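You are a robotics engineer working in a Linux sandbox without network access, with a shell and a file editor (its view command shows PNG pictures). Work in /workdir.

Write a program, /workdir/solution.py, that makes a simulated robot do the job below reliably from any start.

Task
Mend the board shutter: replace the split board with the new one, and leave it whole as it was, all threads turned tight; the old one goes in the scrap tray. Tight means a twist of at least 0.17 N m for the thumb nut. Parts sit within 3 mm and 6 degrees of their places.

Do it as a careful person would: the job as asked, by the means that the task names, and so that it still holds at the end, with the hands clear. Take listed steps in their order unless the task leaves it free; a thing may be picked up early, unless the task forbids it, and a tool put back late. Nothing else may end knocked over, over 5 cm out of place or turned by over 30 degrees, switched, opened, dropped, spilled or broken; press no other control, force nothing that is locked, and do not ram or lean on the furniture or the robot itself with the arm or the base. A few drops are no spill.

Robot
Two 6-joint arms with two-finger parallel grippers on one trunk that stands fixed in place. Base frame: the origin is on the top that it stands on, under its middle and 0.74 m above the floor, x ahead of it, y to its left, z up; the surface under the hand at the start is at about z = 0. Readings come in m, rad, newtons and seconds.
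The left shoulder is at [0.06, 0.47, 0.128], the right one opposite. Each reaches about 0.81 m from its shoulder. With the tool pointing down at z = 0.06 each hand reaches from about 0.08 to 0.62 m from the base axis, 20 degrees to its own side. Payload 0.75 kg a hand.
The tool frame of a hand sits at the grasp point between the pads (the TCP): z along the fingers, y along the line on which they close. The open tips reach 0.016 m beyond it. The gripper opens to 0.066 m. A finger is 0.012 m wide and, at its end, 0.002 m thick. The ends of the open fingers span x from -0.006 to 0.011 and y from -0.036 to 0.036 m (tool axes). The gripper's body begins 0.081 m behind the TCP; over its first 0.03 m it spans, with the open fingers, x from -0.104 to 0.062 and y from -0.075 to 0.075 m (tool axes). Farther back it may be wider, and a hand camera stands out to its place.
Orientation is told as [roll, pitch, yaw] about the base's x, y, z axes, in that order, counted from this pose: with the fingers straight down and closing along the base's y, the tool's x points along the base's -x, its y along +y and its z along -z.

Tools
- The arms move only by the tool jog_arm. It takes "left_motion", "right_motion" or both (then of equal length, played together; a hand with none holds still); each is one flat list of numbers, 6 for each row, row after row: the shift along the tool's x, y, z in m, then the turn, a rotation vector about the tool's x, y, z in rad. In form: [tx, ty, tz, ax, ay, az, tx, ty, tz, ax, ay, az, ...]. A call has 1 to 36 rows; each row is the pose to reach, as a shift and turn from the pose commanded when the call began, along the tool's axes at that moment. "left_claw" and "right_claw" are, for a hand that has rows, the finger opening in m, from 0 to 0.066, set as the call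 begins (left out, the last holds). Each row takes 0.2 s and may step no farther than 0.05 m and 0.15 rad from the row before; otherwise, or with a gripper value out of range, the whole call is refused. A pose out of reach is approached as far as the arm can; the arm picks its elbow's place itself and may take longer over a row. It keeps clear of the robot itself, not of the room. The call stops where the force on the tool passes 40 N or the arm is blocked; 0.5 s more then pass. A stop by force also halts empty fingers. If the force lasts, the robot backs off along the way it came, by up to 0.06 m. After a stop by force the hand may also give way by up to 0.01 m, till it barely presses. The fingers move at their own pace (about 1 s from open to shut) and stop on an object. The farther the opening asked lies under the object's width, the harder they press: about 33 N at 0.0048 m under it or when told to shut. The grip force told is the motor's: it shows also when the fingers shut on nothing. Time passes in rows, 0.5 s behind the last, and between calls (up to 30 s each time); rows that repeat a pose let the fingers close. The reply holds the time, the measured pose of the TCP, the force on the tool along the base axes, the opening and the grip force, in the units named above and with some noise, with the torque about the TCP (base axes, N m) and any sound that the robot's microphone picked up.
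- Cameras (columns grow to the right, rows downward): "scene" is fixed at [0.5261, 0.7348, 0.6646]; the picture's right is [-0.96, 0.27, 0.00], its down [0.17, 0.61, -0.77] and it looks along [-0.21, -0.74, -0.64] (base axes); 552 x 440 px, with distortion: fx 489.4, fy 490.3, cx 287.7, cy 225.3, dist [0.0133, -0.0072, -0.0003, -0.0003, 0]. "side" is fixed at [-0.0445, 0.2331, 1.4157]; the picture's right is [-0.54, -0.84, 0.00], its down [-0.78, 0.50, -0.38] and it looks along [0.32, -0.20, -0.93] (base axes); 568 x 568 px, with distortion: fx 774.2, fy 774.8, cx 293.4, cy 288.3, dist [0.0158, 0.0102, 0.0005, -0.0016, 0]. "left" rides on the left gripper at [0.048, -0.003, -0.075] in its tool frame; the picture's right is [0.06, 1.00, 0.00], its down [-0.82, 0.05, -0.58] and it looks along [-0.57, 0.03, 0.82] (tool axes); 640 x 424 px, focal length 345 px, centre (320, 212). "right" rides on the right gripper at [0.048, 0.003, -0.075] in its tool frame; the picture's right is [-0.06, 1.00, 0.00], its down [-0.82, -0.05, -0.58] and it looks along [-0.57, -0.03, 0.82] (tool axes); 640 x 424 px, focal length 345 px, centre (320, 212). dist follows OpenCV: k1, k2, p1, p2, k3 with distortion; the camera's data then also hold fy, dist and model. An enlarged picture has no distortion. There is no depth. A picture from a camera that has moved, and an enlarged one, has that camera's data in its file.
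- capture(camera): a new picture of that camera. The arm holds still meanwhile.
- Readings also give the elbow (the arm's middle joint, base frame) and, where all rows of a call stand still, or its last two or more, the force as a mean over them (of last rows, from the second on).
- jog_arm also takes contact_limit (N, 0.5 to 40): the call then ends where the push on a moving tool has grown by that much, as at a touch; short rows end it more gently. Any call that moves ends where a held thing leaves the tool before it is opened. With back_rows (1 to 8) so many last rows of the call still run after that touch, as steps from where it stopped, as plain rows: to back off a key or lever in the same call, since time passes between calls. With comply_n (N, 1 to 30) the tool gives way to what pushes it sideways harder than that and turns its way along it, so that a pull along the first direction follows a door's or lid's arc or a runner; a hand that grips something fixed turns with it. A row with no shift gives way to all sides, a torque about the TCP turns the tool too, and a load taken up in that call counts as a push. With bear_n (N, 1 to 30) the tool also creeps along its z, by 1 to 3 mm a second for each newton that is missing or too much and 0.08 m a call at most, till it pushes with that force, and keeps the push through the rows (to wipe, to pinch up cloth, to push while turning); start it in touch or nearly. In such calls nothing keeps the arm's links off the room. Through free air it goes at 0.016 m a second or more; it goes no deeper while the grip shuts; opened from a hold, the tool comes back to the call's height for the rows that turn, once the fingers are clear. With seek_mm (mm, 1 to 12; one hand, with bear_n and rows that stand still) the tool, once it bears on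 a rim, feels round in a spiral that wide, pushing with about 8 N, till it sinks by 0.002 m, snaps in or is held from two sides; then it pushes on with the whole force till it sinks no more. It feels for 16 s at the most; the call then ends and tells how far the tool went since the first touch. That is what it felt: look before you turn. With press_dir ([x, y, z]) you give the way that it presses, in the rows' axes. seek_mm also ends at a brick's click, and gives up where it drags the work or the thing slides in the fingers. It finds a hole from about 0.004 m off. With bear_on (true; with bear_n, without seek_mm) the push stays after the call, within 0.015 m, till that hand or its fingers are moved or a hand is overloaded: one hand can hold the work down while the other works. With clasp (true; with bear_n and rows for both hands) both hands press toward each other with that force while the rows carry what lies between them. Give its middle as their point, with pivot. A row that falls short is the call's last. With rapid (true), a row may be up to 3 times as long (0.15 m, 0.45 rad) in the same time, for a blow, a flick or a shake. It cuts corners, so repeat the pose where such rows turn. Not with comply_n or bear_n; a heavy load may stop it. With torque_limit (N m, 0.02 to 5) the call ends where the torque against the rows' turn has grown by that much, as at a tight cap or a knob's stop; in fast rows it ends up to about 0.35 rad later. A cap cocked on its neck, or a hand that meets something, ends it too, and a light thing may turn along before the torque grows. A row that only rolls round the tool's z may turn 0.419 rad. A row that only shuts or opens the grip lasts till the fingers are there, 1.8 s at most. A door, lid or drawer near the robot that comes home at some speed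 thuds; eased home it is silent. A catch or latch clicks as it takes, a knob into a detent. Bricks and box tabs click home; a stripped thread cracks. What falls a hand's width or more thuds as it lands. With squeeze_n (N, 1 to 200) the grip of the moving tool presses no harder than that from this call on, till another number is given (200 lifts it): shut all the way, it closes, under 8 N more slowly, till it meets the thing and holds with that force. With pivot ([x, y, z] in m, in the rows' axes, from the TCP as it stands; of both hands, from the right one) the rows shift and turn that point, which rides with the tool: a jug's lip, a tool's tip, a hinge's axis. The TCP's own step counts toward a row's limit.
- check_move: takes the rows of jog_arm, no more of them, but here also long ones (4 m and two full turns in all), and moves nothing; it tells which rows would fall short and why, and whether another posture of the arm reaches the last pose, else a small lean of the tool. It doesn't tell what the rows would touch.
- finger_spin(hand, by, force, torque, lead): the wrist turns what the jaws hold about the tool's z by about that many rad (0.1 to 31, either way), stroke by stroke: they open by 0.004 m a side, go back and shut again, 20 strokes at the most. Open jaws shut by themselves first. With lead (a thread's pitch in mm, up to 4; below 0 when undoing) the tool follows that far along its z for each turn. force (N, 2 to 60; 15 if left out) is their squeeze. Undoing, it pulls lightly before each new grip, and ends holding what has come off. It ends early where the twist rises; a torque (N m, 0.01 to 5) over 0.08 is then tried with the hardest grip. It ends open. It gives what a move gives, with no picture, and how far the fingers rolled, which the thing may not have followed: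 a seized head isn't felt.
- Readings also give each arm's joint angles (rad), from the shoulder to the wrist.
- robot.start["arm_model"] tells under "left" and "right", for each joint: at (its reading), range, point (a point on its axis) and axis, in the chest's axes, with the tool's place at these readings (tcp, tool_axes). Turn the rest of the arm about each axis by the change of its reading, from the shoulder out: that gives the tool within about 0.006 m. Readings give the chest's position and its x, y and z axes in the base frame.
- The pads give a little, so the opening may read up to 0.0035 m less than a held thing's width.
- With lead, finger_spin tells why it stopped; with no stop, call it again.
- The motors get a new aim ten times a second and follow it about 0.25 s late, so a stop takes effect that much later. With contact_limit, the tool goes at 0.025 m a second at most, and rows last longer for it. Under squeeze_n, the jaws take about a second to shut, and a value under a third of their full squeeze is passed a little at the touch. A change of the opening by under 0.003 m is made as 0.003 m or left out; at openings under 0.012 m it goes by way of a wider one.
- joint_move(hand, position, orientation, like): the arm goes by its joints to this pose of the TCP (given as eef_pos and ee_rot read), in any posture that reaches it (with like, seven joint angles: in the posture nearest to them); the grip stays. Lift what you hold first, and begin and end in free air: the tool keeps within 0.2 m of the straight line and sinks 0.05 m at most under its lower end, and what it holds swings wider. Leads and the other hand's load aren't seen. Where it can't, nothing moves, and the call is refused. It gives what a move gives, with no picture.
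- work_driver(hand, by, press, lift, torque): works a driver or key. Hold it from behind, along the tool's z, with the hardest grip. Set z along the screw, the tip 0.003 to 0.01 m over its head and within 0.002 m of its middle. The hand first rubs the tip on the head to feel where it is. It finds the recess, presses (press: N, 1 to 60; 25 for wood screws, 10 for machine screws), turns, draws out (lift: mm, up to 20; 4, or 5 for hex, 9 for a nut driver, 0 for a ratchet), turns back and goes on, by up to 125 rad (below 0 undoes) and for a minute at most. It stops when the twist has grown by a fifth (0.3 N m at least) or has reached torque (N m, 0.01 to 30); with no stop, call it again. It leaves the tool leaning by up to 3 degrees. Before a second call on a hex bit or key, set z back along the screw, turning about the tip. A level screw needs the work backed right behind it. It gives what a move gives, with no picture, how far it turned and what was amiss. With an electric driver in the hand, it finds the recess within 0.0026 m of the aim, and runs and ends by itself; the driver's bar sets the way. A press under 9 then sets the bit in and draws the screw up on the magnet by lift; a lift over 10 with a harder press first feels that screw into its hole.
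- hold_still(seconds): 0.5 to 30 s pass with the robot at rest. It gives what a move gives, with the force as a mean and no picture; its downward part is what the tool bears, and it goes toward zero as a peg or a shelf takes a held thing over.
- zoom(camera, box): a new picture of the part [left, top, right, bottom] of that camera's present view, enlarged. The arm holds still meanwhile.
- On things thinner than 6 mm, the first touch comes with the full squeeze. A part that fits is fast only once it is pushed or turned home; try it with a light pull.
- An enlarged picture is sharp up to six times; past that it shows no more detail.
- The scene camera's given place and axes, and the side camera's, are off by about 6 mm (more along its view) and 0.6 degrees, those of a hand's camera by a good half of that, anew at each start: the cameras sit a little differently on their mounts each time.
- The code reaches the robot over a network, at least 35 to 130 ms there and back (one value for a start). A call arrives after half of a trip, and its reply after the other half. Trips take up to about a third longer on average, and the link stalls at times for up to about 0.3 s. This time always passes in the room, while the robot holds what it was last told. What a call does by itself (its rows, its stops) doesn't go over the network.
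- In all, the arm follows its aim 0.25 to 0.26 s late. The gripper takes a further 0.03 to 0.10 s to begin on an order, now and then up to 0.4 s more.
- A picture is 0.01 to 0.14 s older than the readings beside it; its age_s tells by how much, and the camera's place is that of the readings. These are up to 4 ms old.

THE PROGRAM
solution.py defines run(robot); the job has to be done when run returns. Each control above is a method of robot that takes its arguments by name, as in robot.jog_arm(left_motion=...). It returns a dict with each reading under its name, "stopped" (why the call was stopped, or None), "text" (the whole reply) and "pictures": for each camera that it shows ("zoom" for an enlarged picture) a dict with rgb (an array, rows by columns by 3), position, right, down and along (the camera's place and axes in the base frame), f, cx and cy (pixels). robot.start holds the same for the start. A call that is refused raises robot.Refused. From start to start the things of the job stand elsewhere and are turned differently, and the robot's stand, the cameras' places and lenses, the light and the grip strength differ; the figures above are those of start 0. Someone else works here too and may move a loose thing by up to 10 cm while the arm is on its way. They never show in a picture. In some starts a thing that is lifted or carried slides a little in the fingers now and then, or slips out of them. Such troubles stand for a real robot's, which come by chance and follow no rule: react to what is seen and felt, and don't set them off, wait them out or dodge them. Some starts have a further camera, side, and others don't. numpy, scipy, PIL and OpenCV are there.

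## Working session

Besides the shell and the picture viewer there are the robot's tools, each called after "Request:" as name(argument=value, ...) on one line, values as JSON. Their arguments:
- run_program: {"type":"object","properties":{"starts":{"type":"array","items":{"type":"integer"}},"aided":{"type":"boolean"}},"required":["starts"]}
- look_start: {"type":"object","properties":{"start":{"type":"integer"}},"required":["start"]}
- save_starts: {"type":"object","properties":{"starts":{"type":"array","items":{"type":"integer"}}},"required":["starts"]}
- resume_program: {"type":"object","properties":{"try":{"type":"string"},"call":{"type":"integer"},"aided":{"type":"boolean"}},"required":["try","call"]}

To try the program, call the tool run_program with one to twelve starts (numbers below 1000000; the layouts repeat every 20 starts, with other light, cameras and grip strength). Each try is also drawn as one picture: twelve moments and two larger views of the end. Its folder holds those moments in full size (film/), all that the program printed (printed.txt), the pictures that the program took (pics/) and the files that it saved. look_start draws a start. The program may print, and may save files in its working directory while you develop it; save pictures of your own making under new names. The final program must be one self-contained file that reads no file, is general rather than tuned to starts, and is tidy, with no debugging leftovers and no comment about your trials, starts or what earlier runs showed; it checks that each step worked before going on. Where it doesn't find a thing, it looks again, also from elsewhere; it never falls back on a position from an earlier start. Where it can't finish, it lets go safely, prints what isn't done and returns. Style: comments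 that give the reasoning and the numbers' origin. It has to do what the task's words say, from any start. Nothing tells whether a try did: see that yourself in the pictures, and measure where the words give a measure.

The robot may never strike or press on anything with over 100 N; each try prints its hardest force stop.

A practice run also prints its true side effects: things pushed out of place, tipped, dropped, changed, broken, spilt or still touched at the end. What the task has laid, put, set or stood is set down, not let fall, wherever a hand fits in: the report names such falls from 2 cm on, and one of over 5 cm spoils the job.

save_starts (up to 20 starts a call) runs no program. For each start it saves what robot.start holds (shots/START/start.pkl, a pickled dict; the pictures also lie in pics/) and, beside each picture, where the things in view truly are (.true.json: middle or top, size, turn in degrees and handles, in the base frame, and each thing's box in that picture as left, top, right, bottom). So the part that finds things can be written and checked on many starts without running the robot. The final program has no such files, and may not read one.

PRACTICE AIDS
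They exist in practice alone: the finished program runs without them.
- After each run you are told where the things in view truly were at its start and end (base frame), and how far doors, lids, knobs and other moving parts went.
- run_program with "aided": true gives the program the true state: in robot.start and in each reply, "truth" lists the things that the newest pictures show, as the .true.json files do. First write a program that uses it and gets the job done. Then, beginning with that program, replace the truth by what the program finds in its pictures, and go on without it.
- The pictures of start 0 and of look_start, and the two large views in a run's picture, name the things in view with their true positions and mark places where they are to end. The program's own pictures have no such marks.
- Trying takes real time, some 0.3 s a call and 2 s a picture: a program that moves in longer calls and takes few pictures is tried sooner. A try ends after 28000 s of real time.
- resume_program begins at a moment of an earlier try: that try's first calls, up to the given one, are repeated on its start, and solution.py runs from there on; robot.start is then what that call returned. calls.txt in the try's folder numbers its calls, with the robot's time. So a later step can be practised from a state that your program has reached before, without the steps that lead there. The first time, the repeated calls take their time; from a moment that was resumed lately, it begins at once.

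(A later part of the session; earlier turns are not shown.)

```bash
cd /workdir; cat dev/job.py dev/run_dev.py
```

```text
from dev.eyes import *


# ---------------------------------------------------------------- handling

CLEARANCE = 0.013  # under a carried thing: a moving arm sags by up to 5 mm, and the tips may reach 4 mm lower
TRAVEL = 0.10  # the empty hand's height, 20 mm clear of the nuts
THREAD = 6.0 * 2 * np.pi  # a nut's turn from the thread's start to its seat: 6 mm at a pitch of 1 mm
NUT_FREE = STRAP_TOP + 0.006  # a nut's height there
STROKE = 7 * np.pi / 4  # the nut grips like an octagon, so after seven eighths of a turn the pads meet flats again


class Job(Bench):

    def rest_pose(self, arm):
        return tool_at(-0.05, 0.40 * arm.sign, 0.2)

    def go(self, arm, H, claw=None):
        """Take the empty hand to H over everything on the bench, with the other hand out of its way."""
        for other in self.arms:
            if other is not arm and other.where()[1, 3] * other.sign < 0.37:
                self.fly(other, self.rest_pose(other))
        self.fly(arm, H, claw)

    def fly(self, arm, H, claw=None):
        here = arm.where()
        if np.linalg.norm((H - here)[:2, 3]) < 0.008:
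            return arm.move(H, 0.02, claw)
        up, over = (raised(T, max(TRAVEL - T[2, 3], 0)) for T in (here, H))
        # By way of the mean heading, so that the wrist never turns the short way round through its stop.
        middle = tool_at(*(up + over)[:3, 3] / 2, (heading(up) + heading(over)) / 2)
        legs = ((here, up, 0.015), (up, middle, 0.035), (middle, over, 0.035), (over, H, 0.02))
        arm.follow([T for leg in legs for T in between(*leg)], claw)

    def choose(self, thing, goal):
        """The arm and grip that reach both the thing and its goal with the elbow bent most."""
        choices = []
        for arm in self.arms:
            for grip in thing.shape.grips:
                postures = [arm.posture(raised(T @ grip, up)) for T in (thing.T, goal) for up in (0, 0.04)]
                if all(q is not None for q in postures):
                    choices.append((min(q[2] for q in postures), arm, grip))
        if not choices:
            raise Trouble('the %s is out of reach' % thing.name)
        return max(choices, key=lambda choice: choice[0])[1:]

    def viewpoint(self, x, y):
        """An arm and a pose from which it overlooks that spot."""
        arm = self.arms[0 if y > 0.02 else 1]
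        for back in (0, 0.04, 0.08, 0.12, 0.16):
            H = tool_at(x - 0.03 - back, y + back * arm.sign * (abs(y) < 0.2), 0.22)
            if arm.posture(H) is not None:
                return arm, H
        return arm, self.rest_pose(arm)

    def find(self, thing, levels=(0.015, BOARD_TOP)):
        """Look for a thing round its last known place, and then over the whole bench."""
        spots = [(x, y) for y in (0.32, 0.12, -0.12, -0.32) for x in (0.16, 0.04, -0.08)]
        if thing.T is not None:
            spots = [thing.T[:2, 3]] + sorted(spots, key=lambda spot: np.linalg.norm(thing.T[:2, 3] - spot))
        for spot in spots:
            arm, H = self.viewpoint(*spot)
            self.go(arm, H, OPEN)
            if self.scan([self.look(arm)], thing, spot, 0.2, levels):
                return
        raise Trouble('the %s is nowhere to be seen' % thing.name)

    def approach(self, thing, goal):
        """Bring a hand round the thing, having seen from close above that it is still there."""
        for _ in range(5):
            arm, grip = self.choose(thing, goal)
            aim = thing.T @ grip
            self.go(arm, raised(aim, 0.04), thing.shape.opening)
            view = self.look(arm)
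            if not self.confirm(view, thing):
                if not self.scan([view], thing, thing.T[:3, 3], 0.04, [thing.T[2, 3]]):
                    self.find(thing)
            elif np.linalg.norm((thing.T @ grip - aim)[:3, 3]) < 0.01:
                aim = thing.T @ grip
                if tilt_of(thing.T) < 0.05:
                    aim = tool_at(*aim[:3, 3], heading(aim))
                arm.move(raised(aim, 0.015), 0.015)
                arm.settle(raised(aim, 0.015), (0.001, 0.001, 0.002, 0.015, 0.015, 0.015), 3)
                arm.move(aim, 0.005)
                arm.settle(aim, (0.0015, 0.0015, 0.001, 0.015, 0.015, 0.02), 2)
                self.link.say('at', thing.name, mm(step_of(inv(aim) @ arm.where())), arm.force.round(1))  # dev
                return arm, grip
        raise Trouble('the %s could not be seen well enough to take it' % thing.name)

    def lift(self, arm, thing, grip):
        """Lift what the fingers have shut on clear of its surroundings, and see how it sits."""
        # Shutting has centred it between the pads; along them it sits where it lay.
        x, _, z = apply(inv(arm.where()), apply(thing.T, grip[:3, 3]))
        arm.held = thing
        arm.hold = arm.first_hold = pose((x, 0, z)) @ inv(grip)
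        self.check_grip(arm)
        arm.take_weight(thing.shape.weight)
        rise = self.height_under(thing, thing.T) + CLEARANCE - thing.T[2, 3]
        arm.move(raised(arm.where(), max(rise, CLEARANCE)), 0.004)
        self.link.say('lifted', thing.name, 'by', mm(rise), mm(arm.where()[:3, 3]), arm.gap, arm.reading('grip_force'), arm.force.round(1))  # dev
        self.shaken()
        self.check_grip(arm)

    def pick(self, thing, goal):
        arm, grip = self.approach(thing, goal)
        arm.grip(0)
        self.lift(arm, thing, grip)
        self.look(arm)
        return arm

    def carry(self, arm, goal):
        """Carry the held thing level to above its goal, close over what lies under it, so that it can't fall far."""
        thing = arm.held
        start = arm.where() @ arm.hold
        way = [flat(*start[:3, 3], yaw_of(start))]
        way += between(way[0], goal, 0.02)
        floors = np.array([self.height_under(thing, T) for T in way])
        heights = np.array([floors[max(i - 2, 0):i + 3].max() for i in range(len(way))]) + CLEARANCE
        stops = [arm.where()] + [raised(T, z - T[2, 3]) @ inv(arm.hold) for T, z in zip(way, heights)]
        arm.follow([H for leg in zip(stops, stops[1:]) for H in between(*leg, 0.025)])
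        thing.T = arm.where() @ arm.hold
        self.link.say('carried', thing.name, mm(thing.T[:3, 3]), arm.gap, mm(heights, 0))  # dev
        self.check_grip(arm)

    def let_go(self, arm):
        """Ease off, open the fingers and rise."""
        thing, arm.held = arm.held, None
        thing.T = arm.where() @ arm.hold
        arm.jog([arm.q] * 2, thing.shape.opening)
        arm.move(raised(arm.where(), 0.04), 0.008)
        self.shaken()

    def bear_down(self, arm, aim, beyond=0.005):
        """Lower the held thing to the tool's pose aim, and on until something bears it."""
        arm.press(aim, 0.003, beyond, (0.0015, 0.0015, 0.0015, 0.015, 0.015, 0.015))
        for _ in range(4):
            short = arm.where()[2, 3] - arm.model(arm.q + arm.lead)[2, 3]
            self.link.say('down', mm(step_of(inv(aim) @ arm.where())), 'short', mm(short), arm.force.round(1))  # dev
            if short > 0.006 or self.link.last['stopped']:
                break
            arm.sink(0.004)

    def set_down(self, arm, goal):
        self.carry(arm, goal)
        self.look(arm)
        self.bear_down(arm, flat(*goal[:3, 3], yaw_of(goal)) @ inv(arm.hold))
        self.let_go(arm)

    def put_aside(self, thing, support, spot, arm=None):
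        """Lay a thing at a spot that is told in the axes of its support, and see that it lies there."""
        for _ in range(5):
            try:
                arm = arm or self.pick(thing, support.T @ spot)
                self.set_down(arm, support.T @ spot)
                if not self.confirm(self.look(arm), thing):
                    self.link.say('NOT CONFIRMED', thing.name)  # dev
                    self.find(thing)
                if support is not self.tray or self.in_tray(thing):
                    return
            except Lost as why:
                self.link.say('LOST', why)  # dev
                self.recover(thing)
            arm = None
        raise Trouble('the %s could not be put down well' % thing.name)

    def in_tray(self, thing):
        """Whether the thing lies on the tray's floor, within its walls."""
        self.find(self.tray, [JIG_TOP])
        corners = apply(inv(self.tray.T), thing.corners(*thing.shape.boxes[0]))
        self.link.say('in tray', mm(np.abs(corners).max(0)))  # dev
        return (np.abs(corners).max(0) < (0.05, 0.1925, 0.027)).all()

    def recover(self, thing):
        for arm in self.arms:
            if arm.where()[2, 3] < TRAVEL:
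                arm.move(raised(arm.where(), TRAVEL - arm.where()[2, 3]), 0.01)
        self.find(thing)

    # ---- fitting a part over its pins

    def thread_on(self, arm, tips, depth):
        """Bring the held part down over its studs or dowels, whose tips stand at that height, at least so deep.
        The holes have about 0.9 mm of play, and the hand lands within some 0.6 mm; so it may take a few tries,
        and the later ones go round the place in rings."""
        thing = arm.held
        self.carry(arm, thing.place)
        rings = [r * np.array((np.cos(a), np.sin(a))) for r in (0.0008, 0.0015) for a in np.arange(6) * 2.1 + r * 600]
        yaw = 0.05 if thing in self.nuts else 0.004
        for attempt, offset in enumerate([(0, 0)] * 3 + rings):
            view = self.look(arm)
            if thing in self.nuts:
                close = arm.look_closer(view, apply(thing.T, (0, 0, 0.01)))
                self.measure_hold(arm, close)
                self.link.note(cam=close.camera, tool=arm.where()); self.link.show(close, close.fits, 'close')  # dev
            rim = pose((*offset, tips - thing.place[2, 3])) @ thing.place
            arm.press(rim @ inv(arm.hold), 0.003, 0.007, (0.0005, 0.0005, 0.001, 0.012, 0.012, yaw))
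            self.link.say('PRESSED', thing.name, attempt, mm(step_of(inv(rim) @ arm.where() @ arm.hold)), arm.force.round(1))  # dev
            if (arm.where() @ arm.hold)[2, 3] > tips - depth - 0.001:
                arm.sink(0.005)
                self.link.say('  sunk', mm(step_of(inv(rim) @ arm.where() @ arm.hold)), arm.force.round(1))  # dev
            thing.T = arm.where() @ arm.hold
            self.check_grip(arm)
            self.shaken()
            if thing.T[2, 3] < tips - depth:
                return
            arm.move(raised(rim, 0.008) @ inv(arm.hold), 0.005)
        raise Trouble('the %s does not go over its pins' % thing.name)

    def in_place(self, thing):
        miss = step_of(inv(thing.place) @ thing.T)
        return np.linalg.norm(miss[:3]) < 0.003 and np.linalg.norm(miss[3:]) < 3 * DEG

    def fit_part(self, thing, tips):
        for _ in range(5):
            try:
                arm = self.pick(thing, thing.place)
                self.thread_on(arm, tips, 0.003)
                goal = pose(np.r_[thing.T[:2, 3], thing.place[2, 3]], thing.place[:3, :3])
                arm.follow(between(arm.where(), raised(goal, -0.003) @ inv(arm.hold), 0.004))
                self.link.say('seated', thing.name, mm(step_of(inv(thing.place) @ arm.where() @ arm.hold)), arm.force.round(1))  # dev
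                self.let_go(arm)
                if self.confirm(self.look(arm), thing) and self.in_place(thing):
                    return
                self.link.say('NOT IN PLACE', thing.name)  # dev
            except Lost as why:
                self.link.say('LOST', why)  # dev
                self.recover(thing)
        raise Trouble('the %s could not be fitted' % thing.name)

    # ---- the nuts

    def regrip(self, arm, nut, twist):
        """Open, turn the wrist to this twist, and centre the hand on the nut again."""
        arm.roll(twist, nut.shape.opening)
        x, y, z = apply(nut.T, nut.shape.grips[0][:3, 3])
        arm.settle(tool_at(x, y, z, heading(arm.where())), (0.0015, 0.0015, 0.0015, 0.02, 0.02, 0.05), 2)

    def advance(self, nut, turned):
        """Note that the nut has been turned on by so much: 1 mm a turn, between the thread's ends."""
        z = np.clip(nut.T[2, 3] - turned / (2 * np.pi) * MM, STRAP_TOP, NUT_FREE)
        nut.T = flat(*nut.place[:2, 3], z)

    def undo(self, nut):
        """Turn a nut off its stud and lift it."""
        arm, grip = self.approach(nut, nut.T)
        home = arm.twist
        for _ in range(int(THREAD / STROKE) + 2):
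            self.regrip(arm, nut, STROKE / 2)
            arm.roll(-STROKE / 2, 0)
            self.advance(nut, -STROKE)
            self.link.say('  stroke', mm(arm.where()[:3, 3] - nut.T[:3, 3]), arm.gap, arm.reading('ft_torque')[2], arm.force.round(1))  # dev
        self.lift(arm, nut, grip)
        arm.roll(home)
        self.look(arm)
        return arm

    def screw_down(self, arm, nut):
        """Turn a nut that sits on the thread's start down to its seat, and tight."""
        home = arm.twist
        arm.roll(STROKE / 2, stride=0.3, touching=True)
        turned = arm.twist - home
        self.link.say('  started', mm((arm.where() @ arm.hold)[:3, 3] - nut.place[:3, 3]), arm.gap, arm.force.round(1))  # dev
        arm.held = None
        arm.jog([arm.q])
        nut.T = raised(nut.place, NUT_FREE - STRAP_TOP)
        self.advance(nut, turned)
        seated = False
        while not seated:
            if turned > THREAD + 2 * STROKE:
                raise Trouble('the %s does not take the thread' % nut.name)
            self.regrip(arm, nut, arm.twist - STROKE)
            start = arm.twist
            fast = np.clip(THREAD - 1.2 - turned, 0.01, STROKE)
            seated = arm.roll(start + fast, 0, torque_limit=0.12)['stopped']
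            while not seated and arm.twist < STROKE / 2 - 0.1:
                seated = arm.roll(min(arm.twist + 3, STROKE / 2), stride=0.1, torque_limit=0.08)['stopped']
            turned += arm.twist - start
            self.advance(nut, arm.twist - start)
            self.link.say('  stroke', 'turned %.2f' % turned, mm(arm.where()[:3, 3] - nut.T[:3, 3]), arm.gap, arm.reading('ft_torque')[2], arm.force.round(1))  # dev
        self.tighten(arm, nut)
        self.regrip(arm, nut, home)
        arm.move(raised(arm.where(), 0.04), 0.01)
        self.shaken()

    def tighten(self, arm, nut):
        if arm.twist > 2.0:
            self.regrip(arm, nut, arm.twist - np.pi)
            arm.grip(0)
        trace = []  # dev
        for _ in range(22):
            arm.creep(0.05)
            torque = abs(arm.reading('ft_torque')[2])
            trace.append((arm.twist * 1e3, arm.lead[5] * arm.chain.spin * 1e3, torque * 1e3, arm.gap * 1e4, np.linalg.norm((arm.where() - nut.T)[:2, 3]) * 1e4))  # dev
            if torque > 0.31:
                break
        self.link.say('tight', nut.name, '\n', np.round(np.array(trace).T).astype(int))  # dev
        arm.jog([arm.q])

    def fit_nut(self, nut):
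        for _ in range(5):
            try:
                arm = self.pick(nut, nut.place)
                self.thread_on(arm, STUD_TOP, 0.0028)
                self.screw_down(arm, nut)
                if self.confirm(self.look(arm), nut) and self.in_place(nut):
                    return
                raise Trouble('the %s is not on its seat' % nut.name)
            except Lost as why:
                self.link.say('LOST', why)  # dev
                self.recover(nut)
        raise Trouble('the %s could not be fitted' % nut.name)

    # ---- the whole job

    def survey(self):
        """Find the shutter roughly from the room, then exactly with each hand, and then the other things."""
        for arm in self.arms:
            if not arm.find_mount(self.link.robot.start['pictures'][arm.side]):
                self.link.say('NO MOUNT')  # dev
            arm.move(tool_at(0.25, 0.40 * arm.sign, 0.22), 0.035)
        views = self.room_views()
        shutter = Thing('shutter', Frame())
        finds = [fit(view, shutter.shape, T, spread(0.02, 0.02, 0.002, 0.01, 0.01, 0.1), (), 4)
                 for view in views for T in search(view, shutter.shape, np.array((0.35, 0, 0)), 0.3)]
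        best = max(finds, key=lambda f: f.merit)
        self.link.say('shutter', '%.2f' % best.share, best.count, mm(step_of(best.T)))  # dev
        base = inv(flat(*best.T[:2, 3], 0, wrap(yaw_of(best.T), np.pi)))
        for arm in self.arms:
            arm.base = base
            arm.doubt((0, 0, 0), (0.015, 0.015, 0.001), (0.001, 0.001, 0.02))
        self.frame.T = np.eye(4)
        self.old.T = self.new.place = flat(0, 0, LEDGE_TOP)
        for y, side in ((-STUD_Y, 'right'), (STUD_Y, 'left')):
            self.straps.append(Thing(side + ' strap', Strap(), flat(0, y, BOARD_TOP)))
            for x, end in ((-STUD_X, 'near'), (STUD_X, 'far')):
                self.nuts.append(Thing('%s %s nut' % (end, side), Nut(), flat(x, y, STRAP_TOP)))
        views = []
        for arm in self.arms:
            self.go(arm, tool_at(-0.1, 0.07 * arm.sign, 0.2))
            if not self.look(arm).fixed:
                raise Trouble('the shutter is not to be seen')
            for x, y in ((0.16, 0.23), (0.0, 0.3)):
                self.go(*self.viewpoint(x, y * arm.sign))
                views.append(self.look(arm))
        for thing, level in ((self.tray, JIG_TOP), (self.new, 0.024), (self.dish, JIG_TOP), (self.rests, JIG_TOP)):
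            if not self.scan(views, thing, (0.05, 0), 0.4, [level]):
                self.find(thing, [level])
            self.link.say('found', thing.name, mm(step_of(thing.T)))  # dev

    def steps(self):
        yield 'find the shutter and its parts', self.survey, ()
        for nut in self.nuts:
            yield 'take off the ' + nut.name, self.take_off_nut, (nut,)
        yield 'take off the left strap', self.put_aside, (self.straps[1], self.rests, flat(0, 0, 0.008))
        yield 'take off the right strap', self.put_aside, (self.straps[0], self.dish, flat(0.0225, 0, 0.013))
        yield 'put the split board in the tray', self.put_aside, (self.old, self.tray, flat(0, 0, 0.004))
        yield 'fit the new board', self.fit_part, (self.new, 0.040)
        for strap in self.straps:
            yield 'fit the ' + strap.name, self.fit_part, (strap, STUD_TOP)
        for nut in self.nuts[::-1]:
            yield 'fit the ' + nut.name, self.fit_nut, (nut,)

    def take_off_nut(self, nut):
        spot = flat(nut.place[0, 3], np.sign(nut.place[1, 3]) * 0.148, BOARD_TOP)
        try:
            arm = self.undo(nut)
        except Lost as why:
            self.link.say('LOST', why)  # dev
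            self.recover(nut)
            arm = None
        self.put_aside(nut, self.frame, spot, arm)
from dev.job import *
import traceback
def plain(o):
    return o
def run(robot):
    job=None; done=0
    key='/workdir/ck/%.2f_%.4f.pkl'
    def name(r): return key%(r['time'],r['left_eef_pos'][0]+r['right_eef_pos'][1]+r['left_wrist_force'][0])
    if robot.start['time']>1:
        st=pickle.load(open(name(robot.start),'rb')); done=st['done']
        robot.start.update(arm_model=st['start']['arm_model']); robot.start['pictures']=dict(st['start']['pictures'])
        job=Job(robot); job.link.n=st['n']
        for a,s in zip(job.arms,st['arms']):
            a.chain.__dict__.update(s.pop('chain')); a.__dict__.update(s)
        for k in('frame','old','new','tray','dish','rests'): getattr(job,k).T,getattr(job,k).place=st[k]
        for n,T,P in st['straps']: job.straps.append(Thing(n,Strap(),P)); job.straps[-1].T=T
        for n,T,P in st['nuts']: job.nuts.append(Thing(n,Nut(),P)); job.nuts[-1].T=T
    else: job=Job(robot)
    def keep(k):
        st=dict(done=k,n=job.link.n,start=dict(arm_model=robot.start['arm_model'],pictures={c:0 for c in robot.start['pictures']}),
            arms=[{k:v for k,v in a.__dict__.items() if k not in('link','chain','held')}|{'chain':dict(a.chain.__dict__)} for a in job.arms],
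            straps=[(t.name,t.T,t.place) for t in job.straps],nuts=[(t.name,t.T,t.place) for t in job.nuts])
        for k in('frame','old','new','tray','dish','rests'): st[k]=(getattr(job,k).T,getattr(job,k).place)
        pickle.dump(st,open(name(job.link.last),'wb'))
    try:
        for k,(what,step,args) in enumerate(job.steps()):
            if k<done: continue
            if k: keep(k)
            job.link.say('=====',k,what,'cpu %.0f'%time.process_time())
            step(*args)
        for arm in job.arms: job.fly(arm,job.rest_pose(arm))
        print('done at',job.link.last['time'])
    except Exception as e:
        job.link.say(traceback.format_exc()); print('FAILED',what,repr(e))
    finally:
        job.link.save()
```

Request:
run_program(starts=[0,1,2,3,4,5,6,7,8,9,10,11])

```text
start 0: the program ran to its end; ended at 991 s after 479 calls; force stops 0; side effects: none; picture: runs/013_start0/film.png
truly, at the start (base frame, m): new board middle [0.471, -0.275, 0.031], turned -90.0 degrees; strap hinge middle [0.289, 0.05, 0.053], turned -90.0 degrees; strap hinge middle [0.289, -0.16, 0.053], turned -90.0 degrees; thumb nut middle [0.229, 0.05, 0.056], turned -90.0 degrees; thumb nut middle [0.371, 0.05, 0.056], turned -90.0 degrees; thumb nut middle [0.229, -0.16, 0.056], turned -90.0 degrees; thumb nut middle [0.371, -0.16, 0.056], turned -90.0 degrees; split board middle [0.3, -0.055, 0.037], turned -90.0 degrees; scrap top [0.47, 0.18, 0.016], turned -90.0 degrees; board shutter middle [0.3, -0.055, 0.036], turned -90.0 degrees; repair jig board middle [0.346, -0.055, 0.012], turned -90.0 degrees; scrap tray middle [0.47, 0.18, 0.027], turned -90.0 degrees; nut dish middle [0.3, -0.365, 0.019], turned -90.0 degrees; leaflet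 middle [0.631, -0.045, 0.133], turned -90.0 degrees
truly, at the end (base frame, m): new board middle [0.298, -0.056, 0.037], turned -90.0 degrees; strap hinge middle [0.288, 0.049, 0.053], turned -90.0 degrees; strap hinge middle [0.289, -0.16, 0.053], turned -90.0 degrees; thumb nut middle [0.228, 0.05, 0.056], turned 145.0 degrees; thumb nut middle [0.37, 0.05, 0.056], turned 137.0 degrees; thumb nut middle [0.228, -0.16, 0.056], turned 14.0 degrees; thumb nut middle [0.37, -0.16, 0.056], turned 57.0 degrees; split board middle [0.47, 0.182, 0.023], turned -90.0 degrees; scrap top [0.47, 0.18, 0.016], turned -90.0 degrees; nut dish middle [0.3, -0.365, 0.019], turned -90.0 degrees; scrap tray middle [0.47, 0.18, 0.027], turned -90.0 degrees; board shutter middle [0.299, -0.055, 0.036], turned -90.0 degrees
done at 990.6

start 1: the program ran to its end; ended at 1118 s after 561 calls; force stops 0; side effects: none; picture: runs/013_start1/film.png
truly, at the start (base frame, m): new board middle [0.471, -0.275, 0.031], turned -90.0 degrees; strap hinge middle [0.289, 0.05, 0.053], turned -90.0 degrees; strap hinge middle [0.289, -0.16, 0.053], turned -90.0 degrees; thumb nut middle [0.229, 0.05, 0.056], turned -90.0 degrees; thumb nut middle [0.371, 0.05, 0.056], turned -90.0 degrees; thumb nut middle [0.229, -0.16, 0.056], turned -90.0 degrees; thumb nut middle [0.371, -0.16, 0.056], turned -90.0 degrees; split board middle [0.3, -0.055, 0.037], turned -90.0 degrees; scrap top [0.47, 0.18, 0.016], turned -90.0 degrees; board shutter middle [0.3, -0.055, 0.036], turned -90.0 degrees; repair jig board middle [0.346, -0.055, 0.012], turned -90.0 degrees; nut dish middle [0.3, -0.365, 0.019], turned -90.0 degrees; scrap tray middle [0.47, 0.18, 0.027],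 turned -90.0 degrees; leaflet middle [0.629, -0.092, 0.133], turned -91.0 degrees
truly, at the end (base frame, m): new board middle [0.299, -0.056, 0.037], turned -90.0 degrees; strap hinge middle [0.288, 0.051, 0.053], turned -90.0 degrees; strap hinge middle [0.288, -0.16, 0.053], turned -90.0 degrees; thumb nut middle [0.229, 0.05, 0.056], turned 143.0 degrees; thumb nut middle [0.371, 0.05, 0.056], turned 146.0 degrees; thumb nut middle [0.228, -0.16, 0.056], turned 3.0 degrees; thumb nut middle [0.37, -0.16, 0.056], turned 54.0 degrees; split board middle [0.466, 0.175, 0.023], turned -90.0 degrees; scrap top [0.47, 0.18, 0.016], turned -90.0 degrees; nut dish middle [0.3, -0.365, 0.019], turned -90.0 degrees; scrap tray middle [0.47, 0.18, 0.027], turned -90.0 degrees; board shutter middle [0.299, -0.055, 0.036], turned -90.0 degrees
done at 1118.4

start 2: the program ran to its end; ended at 1093 s after 523 calls; force stops 0; side effects: none; picture: runs/013_start2/film.png
truly, at the start (base frame, m): new board middle [0.471, -0.225, 0.031], turned -90.0 degrees; strap hinge middle [0.289, 0.1, 0.053], turned -90.0 degrees; strap hinge middle [0.289, -0.11, 0.053], turned -90.0 degrees; thumb nut middle [0.229, 0.1, 0.056], turned -90.0 degrees; thumb nut middle [0.371, 0.1, 0.056], turned -90.0 degrees; thumb nut middle [0.229, -0.11, 0.056], turned -90.0 degrees; thumb nut middle [0.371, -0.11, 0.056], turned -90.0 degrees; split board middle [0.3, -0.005, 0.037], turned -90.0 degrees; scrap top [0.47, 0.23, 0.016], turned -90.0 degrees; board shutter middle [0.3, -0.005, 0.036], turned -90.0 degrees; repair jig board middle [0.346, -0.005, 0.012], turned -90.0 degrees; scrap tray middle [0.47, 0.23, 0.027], turned -90.0 degrees; nut dish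 middle [0.3, -0.315, 0.019], turned -90.0 degrees; leaflet middle [0.626, -0.005, 0.133], turned -90.0 degrees
truly, at the end (base frame, m): new board middle [0.299, -0.005, 0.037], turned -90.0 degrees; strap hinge middle [0.288, 0.1, 0.053], turned -90.0 degrees; strap hinge middle [0.288, -0.109, 0.053], turned -90.0 degrees; thumb nut middle [0.228, 0.101, 0.056], turned 144.0 degrees; thumb nut middle [0.37, 0.101, 0.056], turned 146.0 degrees; thumb nut middle [0.228, -0.109, 0.056], turned 11.0 degrees; thumb nut middle [0.37, -0.109, 0.056], turned 57.0 degrees; split board middle [0.481, 0.219, 0.023], turned -90.0 degrees; scrap top [0.474, 0.23, 0.016], turned -90.0 degrees; nut dish middle [0.3, -0.315, 0.019], turned -90.0 degrees; scrap tray middle [0.474, 0.23, 0.027], turned -90.0 degrees; roller sleeve middle [0.327, 0.732, 0.056], turned -90.0 degrees; board shutter middle [0.299, -0.004, 0.036], turned -90.0 degrees
done at 1092.8

start 3: the program ran to its end; ended at 1025 s after 491 calls; force stops 0; side effects: none; picture: runs/013_start3/film.png
truly, at the start (base frame, m): new board middle [0.471, -0.275, 0.031], turned -90.0 degrees; strap hinge middle [0.289, 0.05, 0.053], turned -90.0 degrees; strap hinge middle [0.289, -0.16, 0.053], turned -90.0 degrees; thumb nut middle [0.229, 0.05, 0.056], turned -90.0 degrees; thumb nut middle [0.371, 0.05, 0.056], turned -90.0 degrees; thumb nut middle [0.229, -0.16, 0.056], turned -90.0 degrees; thumb nut middle [0.371, -0.16, 0.056], turned -90.0 degrees; split board middle [0.3, -0.055, 0.037], turned -90.0 degrees; scrap top [0.47, 0.18, 0.016], turned -90.0 degrees; board shutter middle [0.3, -0.055, 0.036], turned -90.0 degrees; scrap tray middle [0.47, 0.18, 0.027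], turned -90.0 degrees; repair jig board middle [0.346, -0.055, 0.012], turned -90.0 degrees; nut dish middle [0.3, -0.365, 0.019], turned -90.0 degrees; leaflet middle [0.626, -0.055, 0.133], turned -90.0 degrees
truly, at the end (base frame, m): new board middle [0.299, -0.055, 0.037], turned -90.0 degrees; strap hinge middle [0.289, 0.048, 0.053], turned -90.0 degrees; strap hinge middle [0.289, -0.16, 0.053], turned -90.0 degrees; thumb nut middle [0.228, 0.049, 0.056], turned 145.0 degrees; thumb nut middle [0.37, 0.049, 0.056], turned 143.0 degrees; thumb nut middle [0.228, -0.161, 0.056], turned 24.0 degrees; thumb nut middle [0.37, -0.161, 0.056], turned 57.0 degrees; split board middle [0.472, 0.18, 0.023], turned -90.0 degrees; scrap top [0.47, 0.18, 0.016], turned -90.0 degrees; nut dish middle [0.3, -0.365, 0.019], turned -90.0 degrees; scrap tray middle [0.47, 0.18, 0.027], turned -90.0 degrees; board shutter middle [0.299, -0.056, 0.036], turned -90.0 degrees
done at 1024.6

start 4: the program ran to its end; ended at 716 s after 356 calls; force stops 0; side effects: none; picture: runs/013_start4/film.png
truly, at the start (base frame, m): new board middle [0.471, -0.225, 0.031], turned -90.0 degrees; strap hinge middle [0.289, 0.1, 0.053], turned -90.0 degrees; strap hinge middle [0.289, -0.11, 0.053], turned -90.0 degrees; thumb nut middle [0.229, 0.1, 0.056], turned -90.0 degrees; thumb nut middle [0.371, 0.1, 0.056], turned -90.0 degrees; thumb nut middle [0.229, -0.11, 0.056], turned -90.0 degrees; thumb nut middle [0.371, -0.11, 0.056], turned -90.0 degrees; split board middle [0.3, -0.005, 0.037], turned -90.0 degrees; scrap top [0.47, 0.23, 0.016], turned -90.0 degrees; board shutter middle [0.3, -0.005, 0.036], turned -90.0 degrees; repair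 jig board middle [0.346, -0.005, 0.012], turned -90.0 degrees; nut dish middle [0.3, -0.315, 0.019], turned -90.0 degrees; scrap tray middle [0.47, 0.23, 0.027], turned -90.0 degrees; leaflet middle [0.626, -0.005, 0.133], turned -90.0 degrees
truly, at the end (base frame, m): new board middle [0.299, -0.004, 0.037], turned -90.0 degrees; strap hinge middle [0.289, 0.1, 0.053], turned -90.0 degrees; strap hinge middle [0.29, -0.109, 0.053], turned -90.0 degrees; thumb nut middle [0.227, 0.145, 0.052], turned 158.0 degrees; thumb nut middle [0.369, 0.144, 0.052], turned 157.0 degrees; thumb nut middle [0.227, -0.151, 0.052], turned 23.0 degrees; thumb nut middle [0.37, -0.152, 0.052], turned 68.0 degrees; split board middle [0.468, 0.232, 0.023], turned -90.0 degrees; scrap top [0.47, 0.23, 0.016], turned -90.0 degrees; nut dish middle [0.3, -0.315, 0.019], turned -90.0 degrees; scrap tray middle [0.47, 0.23, 0.027], turned -90.0 degrees; board shutter middle [0.3, -0.004, 0.036], turned -90.0 degrees; repair jig board middle [0.346, -0.005, 0.012], turned -90.0 degrees; leaflet middle [0.626, -0.005, 0.133], turned -90.0 degrees
FAILED fit the left strap Trouble('the left strap is nowhere to be seen')

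start 5: the program ran to its end; ended at 509 s after 223 calls; force stops 0; side effects: none; picture: runs/013_start5/film.png
truly, at the start (base frame, m): new board middle [0.471, -0.275, 0.031], turned -90.0 degrees; strap hinge middle [0.289, 0.05, 0.053], turned -90.0 degrees; strap hinge middle [0.289, -0.16, 0.053], turned -90.0 degrees; thumb nut middle [0.229, 0.05, 0.056], turned -90.0 degrees; thumb nut middle [0.371, 0.05, 0.056], turned -90.0 degrees; thumb nut middle [0.229, -0.16, 0.056], turned -90.0 degrees; thumb nut middle [0.371, -0.16, 0.056], turned -90.0 degrees; split board middle [0.3, -0.055, 0.037], turned -90.0 degrees; scrap top [0.47, 0.18, 0.016], turned -90.0 degrees; board shutter middle [0.3, -0.055, 0.036], turned -90.0 degrees; nut dish middle [0.3, -0.365, 0.019], turned -90.0 degrees; scrap tray middle [0.47, 0.18, 0.027], turned -90.0 degrees; repair jig board middle [0.346, -0.055, 0.012], turned -90.0 degrees; leaflet middle [0.626, -0.055, 0.133], turned -90.0 degrees
truly, at the end (base frame, m): new board middle [0.471, -0.275, 0.031], turned -90.0 degrees; strap hinge middle [0.288, 0.071, 0.061], turned -91.0 degrees; strap hinge middle [0.288, -0.16, 0.053], turned -90.0 degrees; thumb nut middle [0.227, 0.097, 0.052], turned 156.0 degrees; thumb nut middle [0.369, 0.093, 0.052], turned 157.0 degrees; thumb nut middle [0.228, -0.203, 0.052], turned 40.0 degrees; thumb nut middle [0.37, -0.203, 0.052], turned 67.0 degrees; split board middle [0.299, -0.055, 0.037], turned -90.0 degrees; scrap top [0.47, 0.18, 0.016], turned -90.0 degrees; nut dish middle [0.3, -0.365, 0.019], turned -90.0 degrees; scrap tray middle [0.47, 0.18, 0.027], turned -90.0 degrees; board shutter middle [0.299, -0.055, 0.036], turned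 -90.0 degrees; repair jig board middle [0.346, -0.055, 0.012], turned -90.0 degrees; leaflet middle [0.626, -0.055, 0.133], turned -90.0 degrees
FAILED take off the left strap Trouble('the left strap is nowhere to be seen')

start 6: the program ran to its end; ended at 1023 s after 484 calls; force stops 0; side effects: none; picture: runs/013_start6/film.png
truly, at the start (base frame, m): new board middle [0.471, -0.275, 0.031], turned -90.0 degrees; strap hinge middle [0.289, 0.05, 0.053], turned -90.0 degrees; strap hinge middle [0.289, -0.16, 0.053], turned -90.0 degrees; thumb nut middle [0.229, 0.05, 0.056], turned -90.0 degrees; thumb nut middle [0.371, 0.05, 0.056], turned -90.0 degrees; thumb nut middle [0.229, -0.16, 0.056], turned -90.0 degrees; thumb nut middle [0.371, -0.16, 0.056], turned -90.0 degrees; split board middle [0.3, -0.055, 0.037], turned -90.0 degrees; scrap top [0.47, 0.18, 0.016], turned -90.0 degrees; board shutter middle [0.3, -0.055, 0.036], turned -90.0 degrees; repair jig board middle [0.346, -0.055, 0.012], turned -90.0 degrees; scrap tray middle [0.47, 0.18, 0.027], turned -90.0 degrees; nut dish middle [0.3, -0.365, 0.019], turned -90.0 degrees; leaflet middle [0.626, -0.055, 0.133], turned -90.0 degrees
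truly, at the end (base frame, m): new board middle [0.3, -0.053, 0.037], turned -90.0 degrees; strap hinge middle [0.288, 0.052, 0.053], turned -90.0 degrees; strap hinge middle [0.287, -0.158, 0.053], turned -90.0 degrees; thumb nut middle [0.228, 0.051, 0.056], turned 148.0 degrees; thumb nut middle [0.37, 0.051, 0.056], turned 142.0 degrees; thumb nut middle [0.228, -0.159, 0.056], turned 23.0 degrees; thumb nut middle [0.37, -0.159, 0.056], turned 55.0 degrees; split board middle [0.46, 0.182, 0.023], turned -89.0 degrees; scrap top [0.466, 0.181, 0.016], turned -90.0 degrees; nut dish middle [0.3, -0.365, 0.019], turned -90.0 degrees; scrap tray middle [0.466, 0.181, 0.027], turned -90.0 degrees; board shutter middle [0.299, -0.054, 0.036], turned -90.0 degrees
done at 1023.2

start 7: the program ran to its end; ended at 1087 s after 525 calls; force stops 0; side effects: none; picture: runs/013_start7/film.png
truly, at the start (base frame, m): new board middle [0.471, -0.275, 0.031], turned -90.0 degrees; strap hinge middle [0.289, 0.05, 0.053], turned -90.0 degrees; strap hinge middle [0.289, -0.16, 0.053], turned -90.0 degrees; thumb nut middle [0.229, 0.05, 0.056], turned -90.0 degrees; thumb nut middle [0.371, 0.05, 0.056], turned -90.0 degrees; thumb nut middle [0.229, -0.16, 0.056], turned -90.0 degrees; thumb nut middle [0.371, -0.16, 0.056], turned -90.0 degrees; split board middle [0.3, -0.055, 0.037], turned -90.0 degrees; scrap top [0.47, 0.18, 0.016], turned -90.0 degrees; board shutter middle [0.3, -0.055, 0.036], turned -90.0 degrees; repair jig board middle [0.346, -0.055, 0.012], turned -90.0 degrees; nut dish middle [0.3, -0.365, 0.019], turned -90.0 degrees; scrap tray middle [0.47, 0.18, 0.027], turned -90.0 degrees; leaflet middle [0.626,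 -0.055, 0.133], turned -90.0 degrees
truly, at the end (base frame, m): new board middle [0.3, -0.054, 0.037], turned -90.0 degrees; strap hinge middle [0.288, 0.051, 0.053], turned -90.0 degrees; strap hinge middle [0.288, -0.159, 0.053], turned -90.0 degrees; thumb nut middle [0.229, 0.05, 0.056], turned 146.0 degrees; thumb nut middle [0.371, 0.05, 0.056], turned 145.0 degrees; thumb nut middle [0.229, -0.16, 0.056], turned 9.0 degrees; thumb nut middle [0.371, -0.16, 0.056], turned 57.0 degrees; split board middle [0.472, 0.174, 0.023], turned -90.0 degrees; scrap top [0.47, 0.18, 0.016], turned -90.0 degrees; nut dish middle [0.3, -0.365, 0.019], turned -90.0 degrees; scrap tray middle [0.47, 0.18, 0.027], turned -90.0 degrees; roller sleeve middle [0.327, 0.682, 0.056], turned -90.0 degrees; board shutter middle [0.3, -0.055, 0.036], turned -90.0 degrees
done at 1086.7

start 8: the program ran to its end; ended at 1068 s after 524 calls; force stops 0; side effects: none; picture: runs/013_start8/film.png
truly, at the start (base frame, m): new board middle [0.471, -0.275, 0.031], turned -90.0 degrees; strap hinge middle [0.289, 0.05, 0.053], turned -90.0 degrees; strap hinge middle [0.289, -0.16, 0.053], turned -90.0 degrees; thumb nut middle [0.229, 0.05, 0.056], turned -90.0 degrees; thumb nut middle [0.371, 0.05, 0.056], turned -90.0 degrees; thumb nut middle [0.229, -0.16, 0.056], turned -90.0 degrees; thumb nut middle [0.371, -0.16, 0.056], turned -90.0 degrees; split board middle [0.3, -0.055, 0.037], turned -90.0 degrees; scrap top [0.47, 0.18, 0.016], turned -90.0 degrees; board shutter middle [0.3, -0.055, 0.036], turned -90.0 degrees; repair jig board middle [0.346, -0.055, 0.012], turned -90.0 degrees; nut dish middle [0.3, -0.365, 0.019], turned -90.0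 degrees; scrap tray middle [0.47, 0.18, 0.027], turned -90.0 degrees; leaflet middle [0.626, -0.055, 0.133], turned -90.0 degrees
truly, at the end (base frame, m): new board middle [0.301, -0.055, 0.037], turned -90.0 degrees; strap hinge middle [0.29, 0.049, 0.053], turned -90.0 degrees; strap hinge middle [0.288, -0.161, 0.053], turned -90.0 degrees; thumb nut middle [0.229, 0.05, 0.056], turned 145.0 degrees; thumb nut middle [0.371, 0.05, 0.056], turned 146.0 degrees; thumb nut middle [0.229, -0.16, 0.056], turned 11.0 degrees; thumb nut middle [0.371, -0.16, 0.056], turned 56.0 degrees; split board middle [0.468, 0.185, 0.023], turned -89.0 degrees; scrap top [0.47, 0.18, 0.016], turned -90.0 degrees; nut dish middle [0.3, -0.365, 0.019], turned -90.0 degrees; scrap tray middle [0.47, 0.18, 0.027], turned -90.0 degrees; roller sleeve middle [0.327, 0.682, 0.056], turned -90.0 degrees; blue tester pot middle [0.181, 0.682, 0.034], turned 0.0 degrees; goods tray middle [0.305, 0.305, -0.194], turned -90.0 degrees; purple edging tape middle [0.254, 0.715, 0.018], turned -90.0 degrees; board shutter middle [0.3, -0.055, 0.036], turned -90.0 degrees
done at 1067.5

start 9: the program ran to its end; ended at 1055 s after 527 calls; force stops 0; side effects: none; picture: runs/013_start9/film.png
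truly, at the start (base frame, m): new board middle [0.471, -0.275, 0.031], turned -90.0 degrees; strap hinge middle [0.289, 0.05, 0.053], turned -90.0 degrees; strap hinge middle [0.289, -0.16, 0.053], turned -90.0 degrees; thumb nut middle [0.229, 0.05, 0.056], turned -90.0 degrees; thumb nut middle [0.371, 0.05, 0.056], turned -90.0 degrees; thumb nut middle [0.229, -0.16, 0.056], turned -90.0 degrees; thumb nut middle [0.371, -0.16, 0.056], turned -90.0 degrees; split board middle [0.3, -0.055, 0.037], turned -90.0 degrees; scrap top [0.47, 0.18, 0.016], turned -90.0 degrees; board shutter middle [0.3, -0.055, 0.036], turned -90.0 degrees; nut dish middle [0.3, -0.365, 0.019], turned -90.0 degrees; repair jig board middle [0.346, -0.055, 0.012], turned -90.0 degrees; scrap tray middle [0.47, 0.18, 0.027], turned -90.0 degrees; leaflet middle [0.626, -0.055, 0.133], turned -90.0 degrees
truly, at the end (base frame, m): new board middle [0.3, -0.055, 0.037], turned -90.0 degrees; strap hinge middle [0.288, 0.05, 0.053], turned -90.0 degrees; strap hinge middle [0.287, -0.16, 0.053], turned -90.0 degrees; thumb nut middle [0.229, 0.049, 0.056], turned 146.0 degrees; thumb nut middle [0.371, 0.049, 0.056], turned 129.0 degrees; thumb nut middle [0.228, -0.161, 0.056], turned 24.0 degrees; thumb nut middle [0.37, -0.161, 0.056], turned 55.0 degrees; split board middle [0.469, 0.171, 0.023], turned -90.0 degrees; scrap top [0.47, 0.18, 0.016], turned -90.0 degrees; nut dish middle [0.3, -0.365, 0.019], turned -90.0 degrees; scrap tray middle [0.47, 0.18, 0.027], turned -90.0 degrees; board shutter middle [0.3, -0.056, 0.036], turned -90.0 degrees
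done at 1055.5

start 10: the program ran to its end; ended at 1090 s after 513 calls; force stops 0; side effects: none; picture: runs/013_start10/film.png
truly, at the start (base frame, m): new board middle [0.471, -0.275, 0.031], turned -90.0 degrees; strap hinge middle [0.289, 0.05, 0.053], turned -90.0 degrees; strap hinge middle [0.289, -0.16, 0.053], turned -90.0 degrees; thumb nut middle [0.229, 0.05, 0.056], turned -90.0 degrees; thumb nut middle [0.371, 0.05, 0.056], turned -90.0 degrees; thumb nut middle [0.229, -0.16, 0.056], turned -90.0 degrees; thumb nut middle [0.371, -0.16, 0.056], turned -90.0 degrees; split board middle [0.3, -0.055, 0.037], turned -90.0 degrees; scrap top [0.47, 0.18, 0.016], turned -90.0 degrees; board shutter middle [0.3, -0.055, 0.036], turned -90.0 degrees; repair jig board middle [0.346, -0.055, 0.012], turned -90.0 degrees; scrap tray middle [0.47, 0.18, 0.027], turned -90.0 degrees; nut dish middle [0.3, -0.365, 0.019], turned -90.0 degrees; leaflet middle [0.626, -0.055, 0.133], turned -90.0 degrees
truly, at the end (base frame, m): new board middle [0.3, -0.054, 0.037], turned -90.0 degrees; strap hinge middle [0.289, 0.049, 0.053], turned -90.0 degrees; strap hinge middle [0.287, -0.16, 0.053], turned -90.0 degrees; thumb nut middle [0.229, 0.05, 0.056], turned 145.0 degrees; thumb nut middle [0.371, 0.05, 0.056], turned 145.0 degrees; thumb nut middle [0.228, -0.16, 0.056], turned 9.0 degrees; thumb nut middle [0.37, -0.16, 0.056], turned 55.0 degrees; split board middle [0.467, 0.181, 0.023], turned -90.0 degrees; scrap top [0.47, 0.18, 0.016], turned -90.0 degrees; nut dish middle [0.3, -0.365, 0.019], turned -90.0 degrees; scrap tray middle [0.47, 0.18, 0.027], turned -90.0 degrees; blue tester pot middle [0.181, 0.682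, 0.034], turned 0.0 degrees; board shutter middle [0.299, -0.055, 0.036], turned -90.0 degrees
done at 1090.1

start 11: the program ran to its end; ended at 1026 s after 505 calls; force stops 0; side effects: none; picture: runs/013_start11/film.png
truly, at the start (base frame, m): new board middle [0.471, -0.275, 0.031], turned -90.0 degrees; strap hinge middle [0.289, 0.05, 0.053], turned -90.0 degrees; strap hinge middle [0.289, -0.16, 0.053], turned -90.0 degrees; thumb nut middle [0.229, 0.05, 0.056], turned -90.0 degrees; thumb nut middle [0.371, 0.05, 0.056], turned -90.0 degrees; thumb nut middle [0.229, -0.16, 0.056], turned -90.0 degrees; thumb nut middle [0.371, -0.16, 0.056], turned -90.0 degrees; split board middle [0.3, -0.055, 0.037], turned -90.0 degrees; scrap top [0.47, 0.18, 0.016], turned -90.0 degrees; board shutter middle [0.3, -0.055, 0.036], turned -90.0 degrees; repair jig board middle [0.346, -0.055, 0.012], turned -90.0 degrees; scrap tray middle [0.47, 0.18, 0.027], turned -90.0 degrees; nut dish middle [0.3, -0.365, 0.019], turned -90.0 degrees; leaflet middle [0.626, -0.055, 0.133], turned -90.0 degrees
truly, at the end (base frame, m): new board middle [0.3, -0.054, 0.037], turned -90.0 degrees; strap hinge middle [0.288, 0.05, 0.053], turned -90.0 degrees; strap hinge middle [0.288, -0.158, 0.053], turned -90.0 degrees; thumb nut middle [0.228, 0.051, 0.056], turned 144.0 degrees; thumb nut middle [0.37, 0.051, 0.056], turned 144.0 degrees; thumb nut middle [0.228, -0.159, 0.056], turned 11.0 degrees; thumb nut middle [0.37, -0.159, 0.056], turned 58.0 degrees; split board middle [0.462, 0.181, 0.023], turned -90.0 degrees; scrap top [0.468, 0.181, 0.016], turned -90.0 degrees; nut dish middle [0.3, -0.365, 0.019], turned -90.0 degrees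; scrap tray middle [0.468, 0.181, 0.027], turned -90.0 degrees; board shutter middle [0.299, -0.054, 0.036], turned -90.0 degrees
done at 1025.8
```

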